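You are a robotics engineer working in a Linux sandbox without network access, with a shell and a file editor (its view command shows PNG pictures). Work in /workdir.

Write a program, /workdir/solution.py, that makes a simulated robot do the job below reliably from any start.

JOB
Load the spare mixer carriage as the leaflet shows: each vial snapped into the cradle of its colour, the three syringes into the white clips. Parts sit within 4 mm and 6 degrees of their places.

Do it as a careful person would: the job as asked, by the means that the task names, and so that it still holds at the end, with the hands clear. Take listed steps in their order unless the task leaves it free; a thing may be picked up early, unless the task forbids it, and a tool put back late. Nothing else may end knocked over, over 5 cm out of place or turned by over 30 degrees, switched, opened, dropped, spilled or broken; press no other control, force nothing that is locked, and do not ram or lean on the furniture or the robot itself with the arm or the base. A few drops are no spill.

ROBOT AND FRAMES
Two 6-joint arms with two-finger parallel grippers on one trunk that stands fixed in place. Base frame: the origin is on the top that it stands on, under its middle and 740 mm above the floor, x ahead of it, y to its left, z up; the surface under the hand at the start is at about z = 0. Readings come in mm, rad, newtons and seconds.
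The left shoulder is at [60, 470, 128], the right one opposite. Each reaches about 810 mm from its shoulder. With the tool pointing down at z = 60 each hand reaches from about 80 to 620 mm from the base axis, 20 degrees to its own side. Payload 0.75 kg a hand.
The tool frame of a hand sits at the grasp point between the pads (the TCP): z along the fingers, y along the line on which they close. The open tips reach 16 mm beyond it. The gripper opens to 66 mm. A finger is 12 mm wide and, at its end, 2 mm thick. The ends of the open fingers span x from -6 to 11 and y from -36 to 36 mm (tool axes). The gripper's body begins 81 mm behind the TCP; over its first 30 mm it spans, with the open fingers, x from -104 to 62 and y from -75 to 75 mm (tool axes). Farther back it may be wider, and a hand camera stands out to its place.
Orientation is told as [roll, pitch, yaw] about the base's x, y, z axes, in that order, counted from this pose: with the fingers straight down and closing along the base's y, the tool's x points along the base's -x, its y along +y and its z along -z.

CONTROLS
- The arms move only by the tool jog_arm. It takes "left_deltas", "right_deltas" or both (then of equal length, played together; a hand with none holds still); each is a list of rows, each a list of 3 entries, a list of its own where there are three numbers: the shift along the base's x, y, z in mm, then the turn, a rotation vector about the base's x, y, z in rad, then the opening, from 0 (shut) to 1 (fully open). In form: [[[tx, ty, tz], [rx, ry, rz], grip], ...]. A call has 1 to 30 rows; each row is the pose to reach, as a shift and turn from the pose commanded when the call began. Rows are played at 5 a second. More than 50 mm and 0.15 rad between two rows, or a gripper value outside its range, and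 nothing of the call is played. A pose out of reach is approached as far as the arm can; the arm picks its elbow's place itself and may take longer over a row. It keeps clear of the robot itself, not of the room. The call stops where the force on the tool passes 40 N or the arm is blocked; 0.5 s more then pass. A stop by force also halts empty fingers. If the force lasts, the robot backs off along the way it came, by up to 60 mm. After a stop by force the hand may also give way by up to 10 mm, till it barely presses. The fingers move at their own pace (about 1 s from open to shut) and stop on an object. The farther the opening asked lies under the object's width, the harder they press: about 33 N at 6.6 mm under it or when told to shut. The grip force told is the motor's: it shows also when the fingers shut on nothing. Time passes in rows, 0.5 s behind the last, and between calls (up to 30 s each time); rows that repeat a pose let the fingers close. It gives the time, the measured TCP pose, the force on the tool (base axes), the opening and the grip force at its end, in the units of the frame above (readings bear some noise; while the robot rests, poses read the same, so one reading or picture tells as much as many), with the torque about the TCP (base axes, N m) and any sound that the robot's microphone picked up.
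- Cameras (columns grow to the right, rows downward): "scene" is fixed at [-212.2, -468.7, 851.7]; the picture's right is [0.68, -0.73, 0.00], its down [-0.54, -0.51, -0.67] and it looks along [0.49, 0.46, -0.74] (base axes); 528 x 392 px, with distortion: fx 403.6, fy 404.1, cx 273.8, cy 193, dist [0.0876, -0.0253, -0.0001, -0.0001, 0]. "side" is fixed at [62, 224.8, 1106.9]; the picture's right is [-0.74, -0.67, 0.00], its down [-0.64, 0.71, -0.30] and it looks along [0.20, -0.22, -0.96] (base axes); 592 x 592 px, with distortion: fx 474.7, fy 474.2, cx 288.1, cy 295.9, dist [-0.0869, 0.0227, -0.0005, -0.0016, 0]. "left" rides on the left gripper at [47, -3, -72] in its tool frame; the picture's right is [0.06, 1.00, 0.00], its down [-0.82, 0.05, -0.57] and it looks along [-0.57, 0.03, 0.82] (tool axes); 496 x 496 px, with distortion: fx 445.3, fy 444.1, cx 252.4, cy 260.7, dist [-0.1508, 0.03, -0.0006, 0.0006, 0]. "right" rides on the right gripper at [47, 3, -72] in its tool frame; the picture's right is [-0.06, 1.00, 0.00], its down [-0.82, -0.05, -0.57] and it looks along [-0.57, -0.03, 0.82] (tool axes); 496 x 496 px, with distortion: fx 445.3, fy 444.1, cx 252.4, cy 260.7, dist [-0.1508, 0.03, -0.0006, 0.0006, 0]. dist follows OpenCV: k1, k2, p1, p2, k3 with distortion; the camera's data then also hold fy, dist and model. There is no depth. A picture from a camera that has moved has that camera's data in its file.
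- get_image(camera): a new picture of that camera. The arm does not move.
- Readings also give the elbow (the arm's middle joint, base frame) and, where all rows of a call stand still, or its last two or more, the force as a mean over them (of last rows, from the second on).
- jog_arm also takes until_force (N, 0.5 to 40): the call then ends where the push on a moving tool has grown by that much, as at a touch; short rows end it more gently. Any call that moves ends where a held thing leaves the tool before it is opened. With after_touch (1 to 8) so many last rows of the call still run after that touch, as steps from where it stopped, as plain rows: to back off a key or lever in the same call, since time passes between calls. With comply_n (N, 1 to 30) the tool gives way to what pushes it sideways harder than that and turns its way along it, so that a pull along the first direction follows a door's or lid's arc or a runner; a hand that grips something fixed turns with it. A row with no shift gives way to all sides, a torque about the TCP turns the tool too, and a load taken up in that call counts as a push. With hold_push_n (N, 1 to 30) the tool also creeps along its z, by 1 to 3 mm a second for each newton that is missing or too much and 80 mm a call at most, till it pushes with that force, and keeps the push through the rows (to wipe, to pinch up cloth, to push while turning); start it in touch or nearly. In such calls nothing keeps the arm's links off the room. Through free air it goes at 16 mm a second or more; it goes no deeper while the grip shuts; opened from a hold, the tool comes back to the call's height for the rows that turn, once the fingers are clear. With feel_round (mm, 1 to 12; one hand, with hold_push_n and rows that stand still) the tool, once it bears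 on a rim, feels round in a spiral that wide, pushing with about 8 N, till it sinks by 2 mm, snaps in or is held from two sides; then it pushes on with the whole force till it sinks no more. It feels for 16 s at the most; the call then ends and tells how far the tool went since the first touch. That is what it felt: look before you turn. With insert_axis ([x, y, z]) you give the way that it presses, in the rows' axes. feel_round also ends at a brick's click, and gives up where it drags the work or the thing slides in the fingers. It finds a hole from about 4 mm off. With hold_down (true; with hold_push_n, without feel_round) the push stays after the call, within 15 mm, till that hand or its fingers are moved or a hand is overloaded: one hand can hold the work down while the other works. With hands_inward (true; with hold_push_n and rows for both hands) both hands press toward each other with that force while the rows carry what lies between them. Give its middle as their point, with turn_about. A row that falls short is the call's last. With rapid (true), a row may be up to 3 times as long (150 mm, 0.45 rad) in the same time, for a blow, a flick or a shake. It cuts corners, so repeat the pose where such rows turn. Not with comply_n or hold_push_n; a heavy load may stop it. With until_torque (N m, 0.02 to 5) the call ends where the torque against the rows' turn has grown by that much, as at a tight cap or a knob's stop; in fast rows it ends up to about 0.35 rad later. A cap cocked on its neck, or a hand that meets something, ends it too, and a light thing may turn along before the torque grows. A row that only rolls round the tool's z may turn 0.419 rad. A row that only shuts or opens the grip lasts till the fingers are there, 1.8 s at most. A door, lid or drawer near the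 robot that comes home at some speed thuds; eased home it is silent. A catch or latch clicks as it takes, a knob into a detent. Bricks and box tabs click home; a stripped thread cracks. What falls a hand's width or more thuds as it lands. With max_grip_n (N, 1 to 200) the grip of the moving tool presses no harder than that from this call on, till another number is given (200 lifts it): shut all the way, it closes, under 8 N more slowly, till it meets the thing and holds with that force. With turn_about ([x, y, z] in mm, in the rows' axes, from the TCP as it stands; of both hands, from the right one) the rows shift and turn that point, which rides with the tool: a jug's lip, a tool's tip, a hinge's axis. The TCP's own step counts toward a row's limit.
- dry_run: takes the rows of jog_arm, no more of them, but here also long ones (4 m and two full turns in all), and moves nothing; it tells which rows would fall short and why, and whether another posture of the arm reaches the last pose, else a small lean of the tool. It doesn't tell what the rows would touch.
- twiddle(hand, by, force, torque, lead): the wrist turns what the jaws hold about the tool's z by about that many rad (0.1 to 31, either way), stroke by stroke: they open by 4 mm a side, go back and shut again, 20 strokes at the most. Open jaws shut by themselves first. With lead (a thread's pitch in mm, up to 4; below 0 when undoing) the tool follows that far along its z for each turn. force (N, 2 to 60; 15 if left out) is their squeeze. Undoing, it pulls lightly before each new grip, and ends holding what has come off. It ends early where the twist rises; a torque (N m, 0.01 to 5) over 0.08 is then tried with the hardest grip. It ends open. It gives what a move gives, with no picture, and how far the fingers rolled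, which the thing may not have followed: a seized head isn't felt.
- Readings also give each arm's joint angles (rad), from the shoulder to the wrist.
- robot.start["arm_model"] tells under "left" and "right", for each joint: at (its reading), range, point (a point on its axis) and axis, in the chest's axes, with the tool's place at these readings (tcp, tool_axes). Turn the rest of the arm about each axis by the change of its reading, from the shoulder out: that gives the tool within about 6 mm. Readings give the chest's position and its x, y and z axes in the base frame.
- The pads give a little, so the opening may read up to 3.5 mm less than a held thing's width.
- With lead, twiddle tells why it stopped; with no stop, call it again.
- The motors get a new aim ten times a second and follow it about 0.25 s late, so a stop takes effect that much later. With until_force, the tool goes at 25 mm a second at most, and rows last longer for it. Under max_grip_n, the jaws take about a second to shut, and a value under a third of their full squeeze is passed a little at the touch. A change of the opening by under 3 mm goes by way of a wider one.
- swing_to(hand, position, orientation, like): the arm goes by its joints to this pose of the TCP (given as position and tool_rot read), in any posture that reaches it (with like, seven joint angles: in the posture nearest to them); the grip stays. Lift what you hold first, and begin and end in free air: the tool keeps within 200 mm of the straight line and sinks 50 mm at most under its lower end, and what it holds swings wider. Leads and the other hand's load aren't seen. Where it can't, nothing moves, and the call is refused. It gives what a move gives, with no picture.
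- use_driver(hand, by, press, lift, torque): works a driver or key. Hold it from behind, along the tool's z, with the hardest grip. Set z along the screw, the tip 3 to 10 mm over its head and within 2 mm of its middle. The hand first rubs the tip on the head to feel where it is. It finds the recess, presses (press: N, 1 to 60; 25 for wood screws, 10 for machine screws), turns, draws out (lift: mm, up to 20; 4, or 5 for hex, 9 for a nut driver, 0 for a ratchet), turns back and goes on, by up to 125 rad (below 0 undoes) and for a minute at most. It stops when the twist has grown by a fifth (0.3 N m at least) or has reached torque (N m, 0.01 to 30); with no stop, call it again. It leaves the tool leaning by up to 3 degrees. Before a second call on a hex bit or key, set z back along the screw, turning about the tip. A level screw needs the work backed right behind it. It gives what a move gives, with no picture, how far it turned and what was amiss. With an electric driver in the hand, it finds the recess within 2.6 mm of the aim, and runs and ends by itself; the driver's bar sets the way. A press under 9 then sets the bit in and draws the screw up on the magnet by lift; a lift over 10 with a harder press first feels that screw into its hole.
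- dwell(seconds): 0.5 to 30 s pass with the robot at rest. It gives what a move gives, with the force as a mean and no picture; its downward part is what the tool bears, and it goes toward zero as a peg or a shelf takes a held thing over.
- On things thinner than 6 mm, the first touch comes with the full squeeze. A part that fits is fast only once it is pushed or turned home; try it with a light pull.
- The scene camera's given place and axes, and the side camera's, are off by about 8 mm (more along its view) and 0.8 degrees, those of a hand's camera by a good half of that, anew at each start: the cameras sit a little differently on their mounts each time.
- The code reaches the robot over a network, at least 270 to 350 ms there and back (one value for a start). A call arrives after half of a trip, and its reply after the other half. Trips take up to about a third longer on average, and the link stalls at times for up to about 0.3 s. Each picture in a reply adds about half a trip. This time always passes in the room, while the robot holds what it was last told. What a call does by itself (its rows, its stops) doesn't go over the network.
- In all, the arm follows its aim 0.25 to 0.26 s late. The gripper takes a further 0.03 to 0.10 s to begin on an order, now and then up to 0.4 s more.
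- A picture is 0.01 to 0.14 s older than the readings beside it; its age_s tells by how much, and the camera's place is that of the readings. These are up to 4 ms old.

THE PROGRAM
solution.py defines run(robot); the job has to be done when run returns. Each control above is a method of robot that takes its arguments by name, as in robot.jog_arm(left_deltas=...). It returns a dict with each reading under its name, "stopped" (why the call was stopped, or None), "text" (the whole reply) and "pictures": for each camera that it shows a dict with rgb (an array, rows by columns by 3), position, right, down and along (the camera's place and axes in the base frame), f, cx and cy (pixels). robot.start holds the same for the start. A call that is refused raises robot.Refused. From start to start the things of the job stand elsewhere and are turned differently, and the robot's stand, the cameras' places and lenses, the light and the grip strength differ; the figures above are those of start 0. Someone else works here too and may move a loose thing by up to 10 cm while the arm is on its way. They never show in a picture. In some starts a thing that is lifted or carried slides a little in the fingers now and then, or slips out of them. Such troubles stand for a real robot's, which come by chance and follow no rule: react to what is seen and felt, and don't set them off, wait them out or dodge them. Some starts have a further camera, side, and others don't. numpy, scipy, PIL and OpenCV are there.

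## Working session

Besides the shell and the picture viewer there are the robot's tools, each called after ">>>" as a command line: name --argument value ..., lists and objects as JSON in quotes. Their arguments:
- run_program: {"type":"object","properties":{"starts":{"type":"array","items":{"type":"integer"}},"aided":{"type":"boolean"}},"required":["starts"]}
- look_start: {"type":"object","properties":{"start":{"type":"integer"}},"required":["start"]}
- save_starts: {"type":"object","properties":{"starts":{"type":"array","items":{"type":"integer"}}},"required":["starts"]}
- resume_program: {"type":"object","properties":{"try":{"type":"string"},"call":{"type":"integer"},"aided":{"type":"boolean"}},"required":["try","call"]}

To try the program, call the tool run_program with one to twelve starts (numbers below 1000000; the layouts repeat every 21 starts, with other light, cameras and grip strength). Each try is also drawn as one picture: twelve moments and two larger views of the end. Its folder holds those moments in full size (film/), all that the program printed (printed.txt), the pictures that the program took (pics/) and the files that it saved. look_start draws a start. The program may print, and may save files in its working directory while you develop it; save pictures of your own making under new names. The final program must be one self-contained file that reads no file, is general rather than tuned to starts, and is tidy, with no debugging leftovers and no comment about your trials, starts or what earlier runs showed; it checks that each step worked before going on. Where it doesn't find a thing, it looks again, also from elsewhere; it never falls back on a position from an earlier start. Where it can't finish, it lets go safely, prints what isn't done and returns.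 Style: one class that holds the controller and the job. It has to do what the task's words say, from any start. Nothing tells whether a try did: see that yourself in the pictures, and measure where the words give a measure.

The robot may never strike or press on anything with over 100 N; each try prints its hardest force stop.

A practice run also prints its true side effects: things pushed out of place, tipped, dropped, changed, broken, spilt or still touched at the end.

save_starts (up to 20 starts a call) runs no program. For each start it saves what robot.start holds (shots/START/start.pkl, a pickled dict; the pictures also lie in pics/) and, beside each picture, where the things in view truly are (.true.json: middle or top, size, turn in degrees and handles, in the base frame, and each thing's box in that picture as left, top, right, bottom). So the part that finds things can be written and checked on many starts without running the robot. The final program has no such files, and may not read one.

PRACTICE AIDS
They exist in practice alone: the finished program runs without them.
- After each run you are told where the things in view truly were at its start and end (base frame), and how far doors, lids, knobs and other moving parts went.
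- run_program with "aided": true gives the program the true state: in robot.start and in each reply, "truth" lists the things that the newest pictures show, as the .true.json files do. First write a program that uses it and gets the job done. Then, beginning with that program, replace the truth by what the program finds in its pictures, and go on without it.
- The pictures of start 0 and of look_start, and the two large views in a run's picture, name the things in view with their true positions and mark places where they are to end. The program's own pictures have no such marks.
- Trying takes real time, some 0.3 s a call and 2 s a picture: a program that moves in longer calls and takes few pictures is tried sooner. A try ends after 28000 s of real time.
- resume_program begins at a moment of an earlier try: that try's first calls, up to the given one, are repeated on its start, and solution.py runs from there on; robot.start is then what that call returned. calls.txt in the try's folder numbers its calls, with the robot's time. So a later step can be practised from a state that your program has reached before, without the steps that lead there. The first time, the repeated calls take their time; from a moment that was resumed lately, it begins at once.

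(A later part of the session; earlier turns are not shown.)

```bash
cd /workdir && cat src/c_vision.py src/d_find.py
```

```text
# ---------------------------------------------------------------- pictures

# Middle hue, half width of the hue range and least saturation of each paint.
PAINTS = {"green": (135, 35, .3), "yellow": (45, 15, .5), "red": (0, 17, .42), "blue": (217, 18, .42), "purple": (270, 24, .28)}


def make_view(picture, camera, gain=(1, 1, 1)):
    rgb = cv2.GaussianBlur(np.asarray(picture["rgb"], np.float32), (0, 0), .7) * np.float32(gain)
    hue, saturation, value = cv2.split(cv2.cvtColor(rgb, cv2.COLOR_RGB2HSV))
    paint = {}
    for name, (middle, half, least) in PAINTS.items():
        paint[name] = (np.clip((half - np.abs((hue - middle + 180) % 360 - 180)) / 5 + .5, 0, 1)
                       * np.clip((saturation - least) / .12 + .5, 0, 1) * np.clip((saturation * value - 10) / 8, 0, 1))
    return Bag(rgb=rgb, paint=paint, free=np.ones(rgb.shape[:2], np.float32), ridges={}, spotted={},
               camera=camera, into=inv(camera), eye=camera[:3, 3],
               size=np.array(rgb.shape[1::-1]), focal=np.array([picture["f"], picture.get("fy", picture["f"])]),
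               centre=np.array([picture["cx"], picture["cy"]]), lens=np.array(picture.get("dist", np.zeros(5)), float))


def project(view, points):
    points = apply(view.into, points)
    depth = np.maximum(points[..., 2], 1.0)
    x, y = points[..., 0] / depth, points[..., 1] / depth
    r = np.minimum(x * x + y * y, 1.2)
    k1, k2, p1, p2, k3 = view.lens
    bulge = 1 + r * (k1 + r * (k2 + r * k3)) + 2 * np.clip(p1 * y + p2 * x, -.01, .01)
    return np.stack([x * bulge + p2 * r, y * bulge + p1 * r], -1) * view.focal + view.centre


def rays(view, pixels):
    K = np.array([[view.focal[0], 0, view.centre[0]], [0, view.focal[1], view.centre[1]], [0, 0, 1]])
    flat_rays = cv2.undistortPoints(np.array(pixels, float).reshape(-1, 1, 2), K, view.lens).reshape(-1, 2)
    return unit(np.c_[flat_rays, np.ones(len(flat_rays))]) @ view.into[:3, :3]


def pixel_size(view, points):
    """Millimetres a pixel at these points."""
    return apply(view.into, points)[..., 2] / view.focal[0]


def at_height(view, pixel, z):
    """The point at height z that shows in this pixel."""
    ray = rays(view, pixel)[0]
    return view.eye + ray * (z - view.eye[2]) / min(ray[2], -1e-3)


def sample(image, pixels):
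    pixels = np.asarray(pixels, np.float32)
    values = cv2.remap(image, pixels.reshape(len(pixels), -1, 2), None, cv2.INTER_LINEAR, borderMode=cv2.BORDER_REPLICATE)
    return values.reshape(pixels.shape[:-1] + image.shape[2:])


def in_sight(view, points):
    """Pixels of points, and which of them lie in the picture's uncovered part."""
    pixels = project(view, points)
    keep = (pixel_size(view, points) > .045) & (pixels > 4).all(1) & (pixels < view.size - 5).all(1)
    column, row = pixels[keep].round().astype(int).T
    keep[keep] = view.free[row, column] > .5
    return pixels, keep


def cover(view, points):
    """Mark as hidden what lies behind the hull of these points."""
    points = points[pixel_size(view, points) > .034]
    if len(points) > 2:
        hull = cv2.convexHull(project(view, points).round().astype(np.int32))
        cv2.fillConvexPoly(view.free, hull, 0)
        cv2.polylines(view.free, [hull], True, 0, 9)


def blobs(view, colour):
    """Middle and area of each patch of a paint."""
    _, _, stats, middles = cv2.connectedComponentsWithStats((view.paint[colour] * view.free > .5).astype(np.uint8))
    return [(middle, area) for middle, area in zip(middles[1:], stats[1:, 4]) if area >= 15]


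def visible_edges(view, T, edges):
    points, ways, colours = edges(apply(inv(T), view.eye))
    seen = apply(T, points)
    pixels, keep = in_sight(view, seen)
    tangent = project(view, apply(T, points + .5 * ways)) - pixels
    keep &= length(tangent) * pixel_size(view, seen) > .12
    tangent = unit(tangent[keep])
    return points[keep], colours[keep], pixels[keep], np.c_[-tangent[:, 1], tangent[:, 0]]


def edge_offsets(view, pixels, normals, colours, reach):
    """For each edge sample, how far along its normal the picture's edge lies, and how clear that edge is."""
    s = np.arange(-reach - 3, reach + 3.01, .5)
    line = pixels[:, None] + s[:, None] * normals[:, None]
    aside = np.c_[normals[:, 1], -normals[:, 0]][:, None]
    profile = sum(sample(view.rgb, line + k * aside) for k in (-1.2, 0, 1.2)) / 3
    slope = length(profile[:, 2:] - profile[:, :-2]) / (profile[:, 1:-1].mean(2) + 60) * 100
    before, here, after, s = slope[:, 3:-5], slope[:, 4:-4], slope[:, 5:-3], s[5:-5]
    merit = ((here >= before) & (here > after)) * np.clip((here - 1.5) / (here + 4), 0, 1)
    for name in set(colours) - {""}:
        paint = sample(view.paint[name], line[colours == name])
        merit[colours == name] *= 1.6 * np.abs(paint[:, 10:] - paint[:, :-10])
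    best = np.arange(len(pixels)), (merit * np.exp(-.5 * (s / (.7 * reach)) ** 2)).argmax(1)
    a, b, c = before[best], here[best], after[best]
    return s[best[1]] + .5 * np.clip(.5 * (a - c) / np.minimum(a - 2 * b + c, -1e-6), -.5, .5), merit[best]


def edge_jacobian(view, T, points, normals):
    pixels = project(view, apply(T, points))
    moves = np.stack([((project(view, apply(T, points + .01 * e)) - pixels) * normals).sum(1) / .01 for e in np.eye(3)], 1)
    return np.c_[moves, np.cross(points, moves)]


def edge_evidence(view, T, edges, reach):
    points, colours, pixels, normals = visible_edges(view, T, edges)
    if len(points) < 12:
        return None
    slack = np.hypot(.6, .25 / pixel_size(view, apply(T, points)))
    return *edge_offsets(view, pixels, normals, colours, reach), edge_jacobian(view, T, points, normals), slack, colours != ""


def refine(views, T, edges, prior, cov, reaches=(7, 5, 4, 3, 2, 2)):
    """Pull a model's pose T onto the pictures' edges. The fit tells what share of all edges, and of the painted ones, agree."""
    stiffness = np.linalg.inv(cov)
    for reach in reaches:
        evidence = list(filter(None, (edge_evidence(view, T, edges, reach) for view in views)))
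        if not evidence:
            return None
        offsets, merit, J, slack, painted = (np.concatenate(column) for column in zip(*evidence))
        away, change = unstep(inv(prior) @ T), np.zeros(6)
        for scale in (1.0, .6, .4):
            weight = merit / (1 + ((offsets - J @ change) / (scale * reach)) ** 2) ** 2
            info = J.T @ (J * weight[:, None])
            change = np.linalg.solve(info + stiffness, J.T @ (weight * offsets) - stiffness @ away)
        T = T @ step(change)
    agree, away = merit * np.exp(-.5 * ((offsets - J @ change) / slack) ** 2), unstep(inv(prior) @ T)
    return Bag(pose=T, info=info, support=agree.sum(), worth=agree.sum() - away @ stiffness @ away,
               share=agree.mean(), painted=agree[painted].sum() / max(painted.sum(), 8))


def best_fit(fits):
    return max(filter(None, fits), key=lambda fit: fit.worth, default=None)


def ridge_maps(view, colour):
    """Half-size maps of the picture's edges, one for each of eight directions."""
    if colour not in view.ridges:
        grey = cv2.GaussianBlur(view.paint[colour], (0, 0), .8) * 40 if colour else np.log(view.rgb.mean(2) + 60) * 173
        gx, gy = cv2.Sobel(grey, cv2.CV_32F, 1, 0) / 8, cv2.Sobel(grey, cv2.CV_32F, 0, 1) / 8
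        size, angle = np.hypot(gx, gy), np.arctan2(gy, gx)
        crest = size > .7 * cv2.dilate(size, np.ones((3, 3)))
        size = np.clip((size - 1.5) / (size + 4), 0, 1) * crest * view.free * (2 if colour else 1)
        view.ridges[colour] = []
        for k in range(8):
            ridge = cv2.dilate(size * cv2.pow(np.cos(angle - k * np.pi / 8), 8), np.ones((3, 3)))
            ridge = cv2.resize(ridge, None, fx=.5, fy=.5, interpolation=cv2.INTER_AREA)
            view.ridges[colour].append(np.pad(cv2.GaussianBlur(ridge, (0, 0), 1.0), 100))
    return view.ridges[colour]


def shift_scores(view, pixels, normals, colours, radius):
    pad = int(radius) // 2 + 1
    bins = np.round(np.arctan2(normals[:, 1], normals[:, 0]) / np.pi * 8).astype(int) % 8
    total = np.zeros((2 * pad + 1,) * 2, np.float32)
    for (u, v), k, colour in zip(np.round(pixels / 2 - .25).astype(int) + 100, bins, colours):
        total += ridge_maps(view, colour)[k][v - pad:v + pad + 1, u - pad:u + pad + 1]
    return total


def locate(view, prior, cov, edges, radius, guesses=None, tries=3):
    """Search the picture for a model within radius pixels of each guess, and refine the best matches."""
    found = []
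    for T in guesses or [prior]:
        points, colours, pixels, normals = visible_edges(view, T, edges)
        if len(points) >= 12:
            axis, score = unit(apply(T, points.mean(0)) - view.eye), shift_scores(view, pixels, normals, colours, radius)
            for v, u in np.argwhere((score == cv2.dilate(score, np.ones((5, 5)))) & (score > .7 * score.max())):
                found.append((score[v, u], 2.0 * (np.array([u, v]) - len(score) // 2), T, axis, points))
    starts = []
    for _, shift, T, axis, points in sorted(found, key=lambda match: -match[0])[:40]:
        swing = rot(np.cross(axis, rays(view, project(view, view.eye + axis * 100) + shift)[0]))
        T = frame(view.eye, swing) @ frame(-view.eye) @ T
        pixels = project(view, apply(T, points))
        if len(starts) < tries and all(length(project(view, apply(S, points)) - pixels).mean() > 5 for S in starts):
            starts.append(T)
    return best_fit(refine([view], T, edges, prior, cov) for T in starts + [prior])


# ---------------------------------------------------------------- finding things

def gaze(target, distance, heading, pitch):
    """Camera poses that look at the target from that distance, along that heading and that far downward."""
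    facing = frame(target) @ spin(Z, heading) @ spin(Y, np.pi / 2 + pitch) @ spin(Z, np.pi / 2)
    return facing @ frame(np.multiply.outer(distance, (0, 0, -1)))


def guess_carriage(view):
    """The carriage's rough pose from two of its colour tags, or None."""
    tags = [(colour, at_height(view, pixel, TAG[1])) for colour in COLOURS for pixel, area in blobs(view, colour) if area > 100]
    spots, colours = CARRIAGE.spots
    best, most = None, 11
    for (first, a), (second, b) in combinations(tags, 2):
        apart = CRADLE_Y[first] - CRADLE_Y[second]
        if apart and abs(length(a - b) / apart - 1) < .2:
            T = (frame((a + b) / 2) @ spin(Z, np.arctan2(b[0] - a[0], a[1] - b[1]))
                 @ frame((-TAG[0], -(CRADLE_Y[first] + CRADLE_Y[second]) / 2, -TAG[1])))
            pixels, keep = in_sight(view, apply(T, spots))
            score = sum((1.5 * sample(view.paint[c], pixels) - .5)[keep & (colours == c)].sum() for c in COLOURS)
            if score > most:
                best, most = T, score
    return best


def convincing(fit, share=.25):
    return fit is not None and fit.share > share and fit.painted > .3 and fit.support > 50


def edge_score(view, part, pose, radius=0):
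    points, colours, pixels, normals = visible_edges(view, pose, part.edges)
    return shift_scores(view, pixels, normals, colours, radius).max() / (len(points) + 60)


def sized(view, point, area, size):
    """Whether a patch of that area can be a mark of that size at this point."""
    return .55 < np.sqrt(area / np.pi) * pixel_size(view, point) / size < 1.35


def spot_parts(view, part):
    """Fits of all that looks like this part, standing (a vial) or lying (a syringe) on the table."""
    shape, fits = part.shape, []
    if part.colour in view.spotted:
        return view.spotted[part.colour]
    for pixel, area in blobs(view, part.colour):
        head = at_height(view, pixel, shape.foot + shape.head if shape is VIAL else shape.radius)
        if not sized(view, head, area, shape.head_size):
            continue
        if shape is VIAL:
            fits.append(locate(view, frame(head - (0, 0, shape.head)), spread((8, 8, 1), .3), part.edges, 6))
        else:
            guesses = sorted((along(head - shape.head * axis, axis) for axis in directions(3, [0])), key=lambda T: edge_score(view, part, T))
            fits.append(best_fit(locate(view, T, spread((1, 6, 6), (3, .3, .3)), part.edges, 4) for T in guesses[-3:]))
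    return view.spotted.setdefault(part.colour, [fit for fit in fits if convincing(fit, .3)])


def directions(pitch, tilts):
    yaw, tilt = np.array(list(product(range(0, 360, pitch), tilts))).T * DEG
    return np.c_[np.cos(yaw) * np.cos(tilt), np.sin(yaw) * np.cos(tilt), np.sin(tilt)]


def crossing(origins, ways):
    """The point nearest to these lines, and its distance from the farthest of them."""
    across = np.eye(3) - np.einsum("na,nb->nab", ways, ways)
    point = np.linalg.solve(across.sum(0) + 1e-9 * np.eye(3), np.einsum("nab,nb->a", across, origins))
    return point, length(np.cross(ways, point - origins)).max()


def mark_points(views, part):
    """Points where two pictures agree in showing a patch like the part's painted mark."""
    lines = [(view, rays(view, pixel)[0], area) for view in views for pixel, area in blobs(view, part.colour)]
    points = []
    for pair in combinations(lines, 2):
        (a, b), ways, _ = zip(*pair)
        if a is not b and ways[0] @ ways[1] < np.cos(10 * DEG):
            point, miss = crossing(np.array([a.eye, b.eye]), ways)
            if miss < 6 and -12 < point[2] < 165 and all(sized(view, point, area, part.shape.mark_size) for view, _, area in pair):
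                points.append(point)
    return points


def fit_anyhow(views, part, point):
    """Fit a part that may lie any way with its mark near the point, to pictures from several sides."""
    shape, lines = part.shape, []
    for view in views:
        ways = [rays(view, pixel)[0] for pixel, area in blobs(view, part.colour) if sized(view, point, area, shape.mark_size)]
        way = max(ways, key=lambda way: way @ (point - view.eye), default=None)
        if way is not None and length(np.cross(way, point - view.eye)) < 30:
            lines.append((view.eye, way))
    guesses = []
    if len(lines) > 1:
        eyes, ways = packed(lines)
        for axis in directions(5, range(-48, 49, 12)):
            mark = crossing(eyes + shape.mark_bulge * unit(ways - np.outer(ways @ axis, axis)), ways)[0]
            guesses.append(along(mark - shape.mark * axis, axis))
    guesses = [T for T in guesses if lowest(part, T) > -12]
    guesses = sorted(guesses, key=lambda T: sum(edge_score(view, part, T, 6) for view in views))[-8:]
    guesses = [T @ spin(Z, roll * DEG) for T in guesses for roll in ((0,) if shape is VIAL else (0, -35, 35, 90))]
    guesses += [fit.pose for view in views for fit in spot_parts(view, part) if length(mark_of(part, fit.pose) - point) < 30]
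    cov = spread(8, (6, 8, 15 * shape.roll_freedom))
    return best_fit(refine(views, T, part.edges, T, cov, (12, 9, 7, 5, 4, 3, 2, 2)) for T in guesses)


def mark_of(part, pose):
    return apply(pose, (0, 0, part.shape.mark))


def middle_of(part):
    return apply(part.pose, (0, 0, (part.shape.head - part.shape.foot) / 2))


def lowest(part, pose):
    z, radius = part.shape.profile
    return (pose[2, 3] + z * pose[2, 2] - radius * length(pose[2, :2])).min()


def levelled(part, pose):
    """The pose put right on the table, if it is nearly so."""
    if abs(lowest(part, pose)) < 9:
        if pose[2, 2] > .99:
            return frame((*pose[:2, 3], part.shape.foot))
        if abs(pose[2, 2]) < .06 and (part.shape is VIAL or abs(pose[2, 1]) < .3):
            return along((*pose[:2, 3], part.shape.radius), pose[:3, 2] * (1, 1, 0))
    return along(pose[:3, 3], pose[:3, 2]) if part.shape is VIAL else pose


def resting(shape, upright, twist):
    """The pose of a part that stands or lies on the table with its middle over the origin."""
    if upright:
        return frame((0, 0, shape.foot))
    on_flange = 7 * abs(twist[0, 1]) * (shape is SYRINGE)
    return along(((shape.head - shape.foot) / 2, 0, shape.radius + on_flange), (-1, 0, 0)) @ twist


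def slid_holds(shape, hold, gap):
    """Poses in the tool frame into which a part may have slid, between pads that are that far apart."""
    places = [z for z in np.arange(-shape.foot, shape.head, 4) if abs(2 * np.interp(z, *shape.profile) - gap - 1) < 4]
    return [frame((PAD_X, 0, 6)) @ spin(Y, pitch * DEG) @ frame(axes=hold[:3, :3]) @ frame((*(-depth * unit(hold[2, :2])), -z))
            for z, depth, pitch in product(places, range(-9, 16, 4), range(-24, 25, 8))]


def guess_leaflet(views, carriage):
    """The pose of the leaflet's foot, from where the pictures show paper and where bare table, and how well it fits."""
    u, v = (g.ravel() for g in np.meshgrid(np.r_[-240, -218, np.linspace(-202, 202, 14), 218, 240], [-30, -8, 8, 30, 70, 120, 200, 280]))
    sheet = np.c_[np.where(v > 0, v * np.sin(LEAFLET_LEAN), v), u, np.maximum(v, 0) * np.cos(LEAFLET_LEAN)]
    inside = (np.abs(u) < 210) & (v > 0)
    maps = []
    for view in views:
        cover(view, apply(carriage, CARRIAGE.edges[0]))
        red, green, blue = cv2.split(view.rgb + 1)
        paper = (red > 1.04 * blue) & (red < 1.35 * blue) & (green > 1.035 * blue) & (green > 110)
        maps.append(cv2.blur(np.float32(np.dstack([paper, blue > 1.06 * red])), (15, 15)))

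    def poses(grid):
        return carriage @ frame(grid * (1, 1, 0)) @ spin(Z, grid[..., 2] * DEG)

    def scores(grid):
        points = apply(poses(grid), sheet).reshape(-1, 3)
        total = np.zeros((len(points), 2))
        for view, found in zip(views, maps):
            pixels, keep = in_sight(view, points)
            total[keep] += found[pixels[keep, 1].astype(int), pixels[keep, 0].astype(int)]
        paper, table = total.T.reshape(2, len(grid), -1)
        return np.where(inside, paper - 2 * table, .3 * table - 2 * paper).sum(1)

    grid = np.array(list(product(range(-20, 381, 30), range(-700, 401, 40), range(-30, 31, 15))), float)
    for size in (1, 1, .5, .5, .25, .125):
        score = scores(grid)
        best = grid[score.argmax()]
        grid = best + size * np.array(list(product(range(-30, 31, 15), (-20, 0, 20), range(-10, 11, 5))))
    return poses(best), score.max()
```

```bash
cd /workdir && cat src/e_class.py
```

```text
# ---------------------------------------------------------------- the job

PARKED = np.array([-.35, -.4, 1.6, 0, 1.9, 0])
SWEEP = ([(turn, -.49, 1.76, 0, 2.05, 0) for turn in (-.25, .35, .9, 1.4)]
         + [(turn, .1, 1.16, 0, 1.97, 0) for turn in (1.3, .9, .5, .1)])
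# For each arm: where along the carriage to look, from how far, along which heading and how steeply.
CLOSE_LOOKS = ([(-190, 220, 0, 55), (-40, 190, -75, 45), (-20, 190, 195, 75), (-120, 190, 180, 85), (-200, 190, 180, 85)],
               [(-180, 220, 15, 55), (-330, 190, 0, 55), (-350, 190, 75, 55), (-340, 170, 180, 65), (-260, 190, 180, 85)])
MARGIN = 25.0                                                 # room kept while travelling
DETOUR_COST = 12.0                                            # what a move loses in score by setting the part down on the way
CRAMPED = -42.0                                               # under this score, neighbours are moved aside if that helps
SPOTS = np.array([(x, y, 20) for x in range(140, 521, 40) for y in range(-460, 461, 40)], float)
ATTEMPTS = 10                                                 # moves and mishaps allowed for each part
TABLE_COLOUR = np.array([135, 152, 154])


class Loader:
    def __init__(self, robot):
        self.robot = robot
        self.arms = [Bag(name=name, side=side, offsets=np.zeros(6), shift=np.zeros(3), mount=nominal_mount(side),
                         opening=FULL_GAP, held=None, way=None, gain=np.ones(3), finger_fits=[], sightings=[],
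                         lag=np.zeros((6, 3)), lag_cov=np.tile(np.diag([.03, .12, .15]) * DEG, (6, 1, 1)) ** 2)
                     for name, side in (("left", -1), ("right", 1))]
        self.carriage = self.leaflet = None
        self.parts = [Bag(name=f"{colour} vial", colour=colour, shape=VIAL, seats=[along((-29, y, 74.7), (-1, 0, 0))])
                      for colour, y in CRADLE_Y.items()]
        self.parts += [Bag(name="syringe", colour="purple", shape=SYRINGE, seats=[along((-2.25, y, 70.7), (-1, 0, 0)) for y in CLIP_Y])
                       for _ in CLIP_Y]
        for part in self.parts:
            part.edges, part.pose, part.last_seen, part.failed = partial(part_edges, part.shape, part.colour), None, None, []
        self.troubles = (RuntimeError, ValueError, robot.Refused)
        self.read(robot.start)

    # ------------------------------------------------------------ moving

    def read(self, reply):
        for arm in self.arms:
            if arm.name + "_position" in reply:
                turn = Rotation.from_euler("xyz", reply[arm.name + "_tool_rot"]).as_matrix() * (-1, 1, -1)
                arm.q = solve_joints(arm.side, frame(reply[arm.name + "_position"], turn))
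                arm.gap = reply[arm.name + "_finger_gap"]
        return reply

    def tool(self, arm, q=None):
        """Where the tool truly is at these joint readings."""
        return frame(arm.shift) @ links(arm.side, (arm.q if q is None else q) + arm.offsets)[2]

    def joints(self, arm, tool, spare=0.0):
        """The joint readings at which the tool truly has these poses; NaN where it cannot."""
        true = solve_joints(arm.side, frame(-arm.shift) @ tool)
        q = true - arm.offsets
        within = (np.minimum(q, true) > JOINT_LOW + spare) & (np.maximum(q, true) < JOINT_HIGH - spare)
        return np.where(within.all(-1, keepdims=True), q, np.nan)

    def lag_terms(self, arm, q, trend):
        torque = load_torques(arm.side, q, (0, 0, -arm.held.shape.weight if arm.held else 0))
        return np.stack([torque, trend + 0 * q, 1 + 0 * q], -1)

    def command_for(self, arm, q, trend=0.0):
        """The command at which the soft joints come to rest at q, when they get there moving with that trend."""
        return q - (self.lag_terms(arm, q, trend) * (arm.lag + np.c_[SOFTNESS, -FRICTION, np.zeros(6)])).sum(-1)

    def learn_lag(self, arm, wanted, trend):
        """Kalman step for each joint's sag, friction and offset."""
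        terms = self.lag_terms(arm, wanted, trend)
        arm.lag_cov = arm.lag_cov + (np.diag([.002, .025, .035]) * DEG) ** 2
        pull = np.einsum("jab,jb->ja", arm.lag_cov, terms)
        gain = pull / ((pull * terms).sum(1) + (.07 * DEG) ** 2)[:, None] * np.abs(trend)[:, None]
        arm.lag = arm.lag + gain * np.clip(arm.q - wanted, -.4 * DEG, .4 * DEG)[:, None]
        arm.lag_cov = arm.lag_cov - gain[:, :, None] * pull[:, None]

    def sync(self, arm):
        """Give the arm a known command at the place where it is."""
        q = self.command_for(arm, arm.q)
        arm.aim = links(arm.side, q)[2]
        self.read(self.robot.swing_to(
            hand=arm.name, position=arm.aim[:3, 3].tolist(), like=np.insert(q, 2, 0).tolist(),
            orientation=Rotation.from_matrix(arm.aim[:3, :3] * (-1, 1, -1)).as_euler("xyz").tolist()))

    def jog(self, arm, aims):
        for first in range(0, len(aims), 30):
            rows = [[(T[:3, 3] - arm.aim[:3, 3]).tolist(), rotvec(T[:3, :3] @ arm.aim[:3, :3].T).tolist(), arm.opening / FULL_GAP]
                    for T in aims[first:first + 30]]
            stopped = self.read(self.robot.jog_arm(**{arm.name + "_deltas": rows}))["stopped"]
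            arm.aim = aims[first + len(rows) - 1]
            if stopped:
                self.sync(arm)
                raise RuntimeError(f"the {arm.name} arm was stopped: {stopped}")

    def grip(self, arm, opening):
        if opening != arm.opening:
            arm.opening = opening
            self.jog(arm, [arm.aim] * 2)

    def follow(self, arm, path, pace=30.0, free=True):
        """Go through these postures at up to pace mm a row, leading each joint by its sag and friction."""
        path = np.vstack([arm.q, path])
        fine = np.vstack([path[:1]] + [np.linspace(a, b, 21)[1:] for a, b in zip(path, path[1:])])
        tools = self.tool(arm, fine)
        turn = np.maximum(np.linalg.norm(np.diff(tools[:, :3, :3], axis=0), axis=(1, 2)) / 2 ** .5, np.abs(np.diff(fine, axis=0)).max(1))
        effort = np.r_[0, np.cumsum(np.maximum(length(np.diff(tools[:, :3, 3], axis=0)), 280 * turn))] / pace
        rows = np.arange(int(effort[-1]) + (3 if effort[-1] > 1 else 1))
        speed = np.minimum(rows, rows[::-1]).clip(max=2) + 1
        q = np.stack([np.interp(np.cumsum(speed) / speed.sum() * effort[-1], effort, column) for column in fine.T], 1)
        q = np.vstack([q, q[-1], q[-1]])
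        trend = np.zeros_like(q)
        for i, change in enumerate(np.diff(np.vstack([arm.q, q[:-1]]), axis=0)):
            trend[i] = np.where(np.abs(change) > .02 * DEG, np.sign(change), trend[i - 1])
        self.jog(arm, links(arm.side, self.command_for(arm, q, trend))[2])
        if free:
            self.learn_lag(arm, q[-1], trend[-2])

    def line_to(self, arm, start, goal):
        """Postures along the straight line between two tool poses."""
        shift, turn = goal[:3, 3] - start[:3, 3], rotvec(goal[:3, :3] @ start[:3, :3].T)
        shares = np.linspace(0, 1, int(length(shift) / 12) + 2)[1:]
        return self.joints(arm, np.array([frame(start[:3, 3] + t * shift, rot(t * turn) @ start[:3, :3]) for t in shares]))

    def slide(self, arm, goal, pace=12.0, within=np.inf, free=True):
        """Move the tool straight to a pose, and correct it till it is that near; free says that it touches nothing."""
        for _ in range(5 if free else 2):
            path = self.line_to(arm, self.tool(arm), goal)
            if np.isnan(path).any():
                raise RuntimeError(f"the {arm.name} arm does not reach that far")
            self.follow(arm, path, pace, free)
            if apart(goal, self.tool(arm)) < within:
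                break

    # ------------------------------------------------------------ keeping clear

    def solids(self, without=(), boxes=CARRIAGE.hull):
        """All that the arms must keep off, but for the table."""
        solids = ROBOT_BODY + (self.leaflet or [UNSEEN])
        if self.carriage is not None:
            solids = solids + [block(self.carriage, box[:3], box[3:]) for box in boxes]
        return solids + [rod(part.pose, *piece) for part in self.parts for piece in part.shape.rods
                         if part.pose is not None and not any(part is skipped for skipped in without)]

    def balls(self, arm, q, gap, load=None):
        """Balls that cover the hand with its load, and those that cover the links, for each posture."""
        upper, fore, tool = links(arm.side, np.atleast_2d(q) + arm.offsets)
        hand = hand_balls(gap) if load is None else np.r_[load, hand_balls(gap)]
        return placed(frame(arm.shift) @ tool, hand), placed(fore, FOREARM_BALLS), placed(upper, UPPER_ARM_BALLS)

    def room(self, arm, q, solids, gap=FULL_GAP, load=None):
        """Least distance of the arm from the solids, from the other arm and from itself, for each posture."""
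        hand, fore, upper = self.balls(arm, q, gap, load)
        moving = np.concatenate([hand, fore], 1)
        other = self.other(arm)
        gaps = [(distance_to(solid, moving[..., :3]) - moving[..., 3]).min(1) for solid in solids]
        gaps += [ball_gap(moving, np.concatenate(self.balls(other, PARKED, FULL_GAP), 1)) - 10,
                 ball_gap(hand, upper), ball_gap(hand[:, :-3], fore) + 15]
        return np.min(gaps, 0)

    def other(self, arm):
        return self.arms[arm is self.arms[0]]

    def route(self, arm, goal):
        """Postures that lead to the goal with room to spare, over the things on the table where that can be done."""
        solids, start = self.solids([arm.held]) + [TABLE], arm.q
        load = placed(arm.hold, arm.held.shape.balls) if arm.held else None
        ends, end_room = self.tool(arm, np.array([start, goal])), self.room(arm, [start, goal], solids, arm.gap, load)

        def spare(vias):
            path = [start] + vias + [goal]
            q = np.vstack([np.linspace(a, b, int(length((b - a) * (3, 3, 3, 1.5, 1.5, 1)) / .1) + 2) for a, b in zip(path, path[1:])])
            gone = length(self.tool(arm, q)[:, None, :3, 3] - ends[:, :3, 3])
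            return (self.room(arm, q, solids, arm.gap, load) - np.minimum(MARGIN, (end_room - 3 + .12 * gone).min(1))).min()

        def above(q, height):
            hand = self.balls(arm, q, arm.gap, load)[0][0]
            rise = max(0, height - (hand[:, 2] - hand[:, 3]).min())
            lifted = self.joints(arm, raised(self.tool(arm, q), rise))
            return q - (0, rise / 400, 0, 0, 0, 0) if np.isnan(lifted[0]) else lifted

        def choices():
            if length(ends[0, :3, 3] - ends[1, :3, 3]) < 100:
                yield []
            for height in (145, 200, 290):
                yield [above(start, height), above(goal, height)]
            rng = np.random.default_rng(0)
            for _ in range(80):
                a, b = above(start, rng.uniform(60, 260)), above(goal, rng.uniform(60, 260))
                middle = a + (b - a) * rng.uniform(0, 1, 6) + rng.normal((0, -.25, 0, 0, 0, 0), .25)
                yield [a, middle.clip(JOINT_LOW + .1, JOINT_HIGH - .1), b]

        best, most = None, -MARGIN / 2
        for vias in choices():
            left = spare(vias)
            if left > most:
                best, most = vias + [goal], left
            if left >= 0:
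                break
        if best is None:
            raise RuntimeError(f"no free way for the {arm.name} arm")
        return best

    def go(self, arm, goal):
        if np.isnan(goal).any():
            raise RuntimeError(f"the {arm.name} arm does not reach that far")
        if goal is not PARKED:
            self.park(self.other(arm))
        self.follow(arm, self.route(arm, np.array(goal)))
        if np.abs(arm.q - goal).max() > 3 * DEG:
            self.sync(arm)
            raise RuntimeError(f"the {arm.name} arm did not arrive")

    @staticmethod
    def parked(arm):
        return np.abs(arm.q - PARKED).max() < 3 * DEG

    def park(self, arm):
        if not self.parked(arm):
            self.go(arm, PARKED)

    # ------------------------------------------------------------ looking

    def snap(self, arm):
        return Bag(arm=arm, q=arm.q, gap=arm.gap, picture=self.robot.get_image(camera=arm.name)["pictures"][arm.name])

    def view(self, shot):
        tool = self.tool(shot.arm, shot.q)
        view = make_view(shot.picture, tool @ shot.arm.mount, shot.arm.gain)
        for s in (-1, 1):
            corners = np.r_[finger_corners(shot.gap, s), [(20, s * (shot.gap / 2 + 28), -42), (-20, s * (shot.gap / 2 + 35), -45)]]
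            cover(view, apply(tool, packed(outline(corners))[0]))
        return view

    def viewpoint(self, arm, target, distance, heading=None, pitch=65 * DEG):
        """The free posture with an open view of the target that comes nearest to the wishes, or None."""
        grid = np.array(list(product((1, 1.25, 1.6, 2), np.arange(0, 360, 15) * DEG, np.arange(35, 90, 10) * DEG)))
        cameras = gaze(target, distance * grid[:, 0], grid[:, 1], grid[:, 2])
        q = self.joints(arm, cameras @ inv(arm.mount), spare=.05)
        cost = 3 * grid[:, 0] + 2 * np.abs(grid[:, 2] - pitch) + .3 * length(q - arm.q) + 3 * np.maximum(.7 - q[:, 4], 0)
        if heading is not None:
            cost += 2 * np.abs((grid[:, 1] - heading + np.pi) % (2 * np.pi) - np.pi)
        order = np.argsort(cost)[:np.isfinite(cost).sum()]
        solids = self.solids()
        for first in range(0, len(order), 40):
            some = order[first:first + 40]
            sight = np.linspace(target, cameras[some, :3, 3], 16)[5:]
            good = np.min([distance_to(solid, sight).min(0) for solid in solids], 0) > 10
            good &= self.room(arm, q[some], solids + [LOOSE_LAYER]) > MARGIN + 5
            if good.any():
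                return q[some[good][0]]
        return None

    def look(self, arm, target, distance, heading=None, pitch=65 * DEG):
        q = self.viewpoint(arm, target, distance, heading, pitch)
        if q is None:
            return None
        self.grip(arm, FULL_GAP)
        self.go(arm, q)
        return self.snap(arm)

    def arms_for(self, target):
        return sorted(self.arms, key=lambda arm: arm.side * target[1] + 250 * self.parked(arm))

    def look_at(self, target, distance, aside=0.0, pitch=65 * DEG):
        """A view of the target by the arm that suits, or None; aside turns it from that arm's own heading."""
        for arm in self.arms_for(target):
            shot = self.look(arm, target, distance, np.arctan2(target[1] + 470 * arm.side, target[0] - 60) + aside, pitch)
            if shot:
                return self.view(shot)
        return None

    def sweep(self, arm, change):
        shots = []
        for q in SWEEP:
            self.go(arm, np.add(q, change))
            shots.append(self.snap(arm))
        return shots

    # ------------------------------------------------------------ calibration

    def balance(self, arm, shots):
        """Take the camera's colour cast and brightness out, by the bluer half of what it saw, which is the table."""
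        pixels = np.concatenate([np.asarray(shot.picture["rgb"])[:170:6, ::6].reshape(-1, 3) for shot in shots]) + 1.0
        pixels = pixels[pixels.sum(1) > .7 * np.median(pixels.sum(1))]
        blueness = pixels[:, 2] / pixels[:, 0]
        arm.gain = TABLE_COLOUR / np.median(pixels[blueness > np.median(blueness)], 0)

    def sight_fingers(self, arm):
        """Measure how the camera sits on the hand."""
        prior, edges = inv(nominal_mount(arm.side)), finger_edges(arm.gap)
        guesses = [frame((0, 0, back)) @ prior for back in range(-15, 16, 5)]
        fit = locate(make_view(self.snap(arm).picture, frame()), prior, carry_over(spread((3, 3, 7), .6), prior), lambda eye: edges, 50, guesses)
        if fit and fit.share > .4:
            arm.finger_fits.append((fit.pose, self.weights(fit, spread(.2, .2))))

    @staticmethod
    def weights(fit, noise):
        return np.linalg.inv(np.linalg.cholesky(4 * np.linalg.inv(fit.info + 1e-4 * np.eye(6)) + noise))

    def sight_carriage(self, shot, rough=False):
        """Measure the carriage in a picture, going by its colour tags or by what is known so far."""
        view, arm = self.view(shot), shot.arm
        pose = guess_carriage(view) if rough else self.carriage
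        if pose is None:
            return False
        held = inv(self.tool(arm, shot.q)) @ pose
        cov = spread(8, 3) if rough else carry_over(spread(3, 1), held)
        fit = locate(view, pose, cov, carriage_edges, 30)
        if not fit or fit.share < .3 or fit.support < 80:
            return False
        arm.sightings.append((shot.q, view.into @ fit.pose, self.weights(fit, carry_over(spread(.4, .12), held))))
        return True

    def calibrate(self):
        """Solve for the carriage's place and each arm's joint offsets and camera mount from all sightings."""
        scale = np.r_[np.array([1, 1, 1, 3, 3, 4]) * DEG, 1.5, 1.5, 1.5, 2.5, 2.5, 6, np.ones(3) * .4 * DEG]

        def misfit(values):
            self.carriage = frame((*values[:2], 0)) @ spin(Z, values[2] * DEG)
            errors = [values[3:]]
            for arm, own in zip(self.arms, values[3:].reshape(2, -1) * scale):
                arm.offsets, arm.shift, arm.mount = own[:6], own[6:9], nominal_mount(arm.side) @ step(own[9:])
                pairs = [(weights, inv(T) @ inv(arm.mount)) for T, weights in arm.finger_fits]
                if arm.sightings:
                    q, T, weights = packed(arm.sightings)
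                    pairs += zip(weights, np.linalg.inv(self.tool(arm, q) @ arm.mount @ T) @ self.carriage)
                if pairs:
                    weights, off = packed(pairs)
                    errors.append(np.einsum("nab,nb->na", weights, np.c_[off[:, :3, 3], rotvec(off[:, :3, :3])]).ravel())
            return np.concatenate(errors)

        known = [np.r_[arm.offsets, arm.shift, unstep(inv(nominal_mount(arm.side)) @ arm.mount)] / scale for arm in self.arms]
        values = np.r_[self.carriage[:2, 3], unstep(self.carriage)[5] / DEG, np.concatenate(known)]
        for loss in ("soft_l1", "cauchy"):
            values = least_squares(misfit, values, loss=loss, f_scale=3, max_nfev=30, ftol=1e-5).x
        misfit(values)

    def survey(self):
        """Look over the table with both hands, find the things on it, and calibrate the arms on the carriage."""
        for arm in self.arms:
            self.sync(arm)
        for arm in self.arms:
            self.park(arm)
        for arm, opening in product(self.arms, (30.0, FULL_GAP)):
            self.grip(arm, opening)
            self.sight_fingers(arm)
        shots = []
        for change in (0, (-.2, 0, 0, 0, -.15, .6)):
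            for arm in self.arms:
                shots += self.sweep(arm, change)
                self.balance(arm, [shot for shot in shots if shot.arm is arm])
            if self.find_carriage(shots) and self.find_leaflet(shots):
                break
        if self.carriage is None:
            raise RuntimeError("the carriage was not found")
        views = [self.view(shot) for shot in shots]
        for part in self.parts:
            fit = best_fit(fit for view in views for fit in spot_parts(view, part) if self.unexplained(part, mark_of(part, fit.pose)))
            part.pose, part.last_seen = fit and levelled(part, fit.pose), apply(self.carriage, (0, -190, 0))
        for arm, wishes in zip(self.arms[::-1], CLOSE_LOOKS[::-1]):
            for y, distance, heading, pitch in wishes:
                shot = self.look(arm, apply(self.carriage, (-40, y, 65)), distance, heading * DEG, pitch * DEG)
                if shot and (self.sight_carriage(shot) or self.sight_carriage(shot, rough=True)):
                    self.calibrate()

    def find_carriage(self, shots):
        if not sum(self.sight_carriage(shot, rough=True) for shot in shots):
            return False
        self.carriage = step(np.median([unstep(self.tool(arm, q) @ arm.mount @ T) for arm in self.arms for q, T, _ in arm.sightings], 0))
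        self.calibrate()
        for arm in self.arms:
            arm.sightings = []
        seen = sum(self.sight_carriage(shot) for shot in shots)
        self.calibrate()
        return seen > 2

    def find_leaflet(self, shots):
        foot, score = guess_leaflet([self.view(shot) for shot in shots], self.carriage)
        self.set_leaflet(foot)
        return score > 80

    def set_leaflet(self, foot):
        """Keep off the leaflet, its stand, and all that lies far behind the carriage."""
        self.leaflet = [block(foot @ spin(Y, LEAFLET_LEAN), (-6, -214, -30), (110, 214, 302)),
                        block(foot, (100, -214, -30), (197, 214, 200)),
                        block(self.carriage, (410, -2000, -500), (900, 2000, 2000))]

    def unexplained(self, part, point):
        """Whether paint of the part's colour at this point is neither a tag, nor on the leaflet, nor another part."""
        known = [mark_of(other, other.pose) for other in self.parts if other is not part and other.pose is not None]
        if part.shape is VIAL:
            known += [apply(self.carriage, (x, CRADLE_Y[part.colour] + y, z)) for x, z in (TAG, (18, 72)) for y in (-10, 0, 10)]
        return all(length(point - mark) > 11 for mark in known) and distance_to(self.leaflet[0], point) > 0
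```

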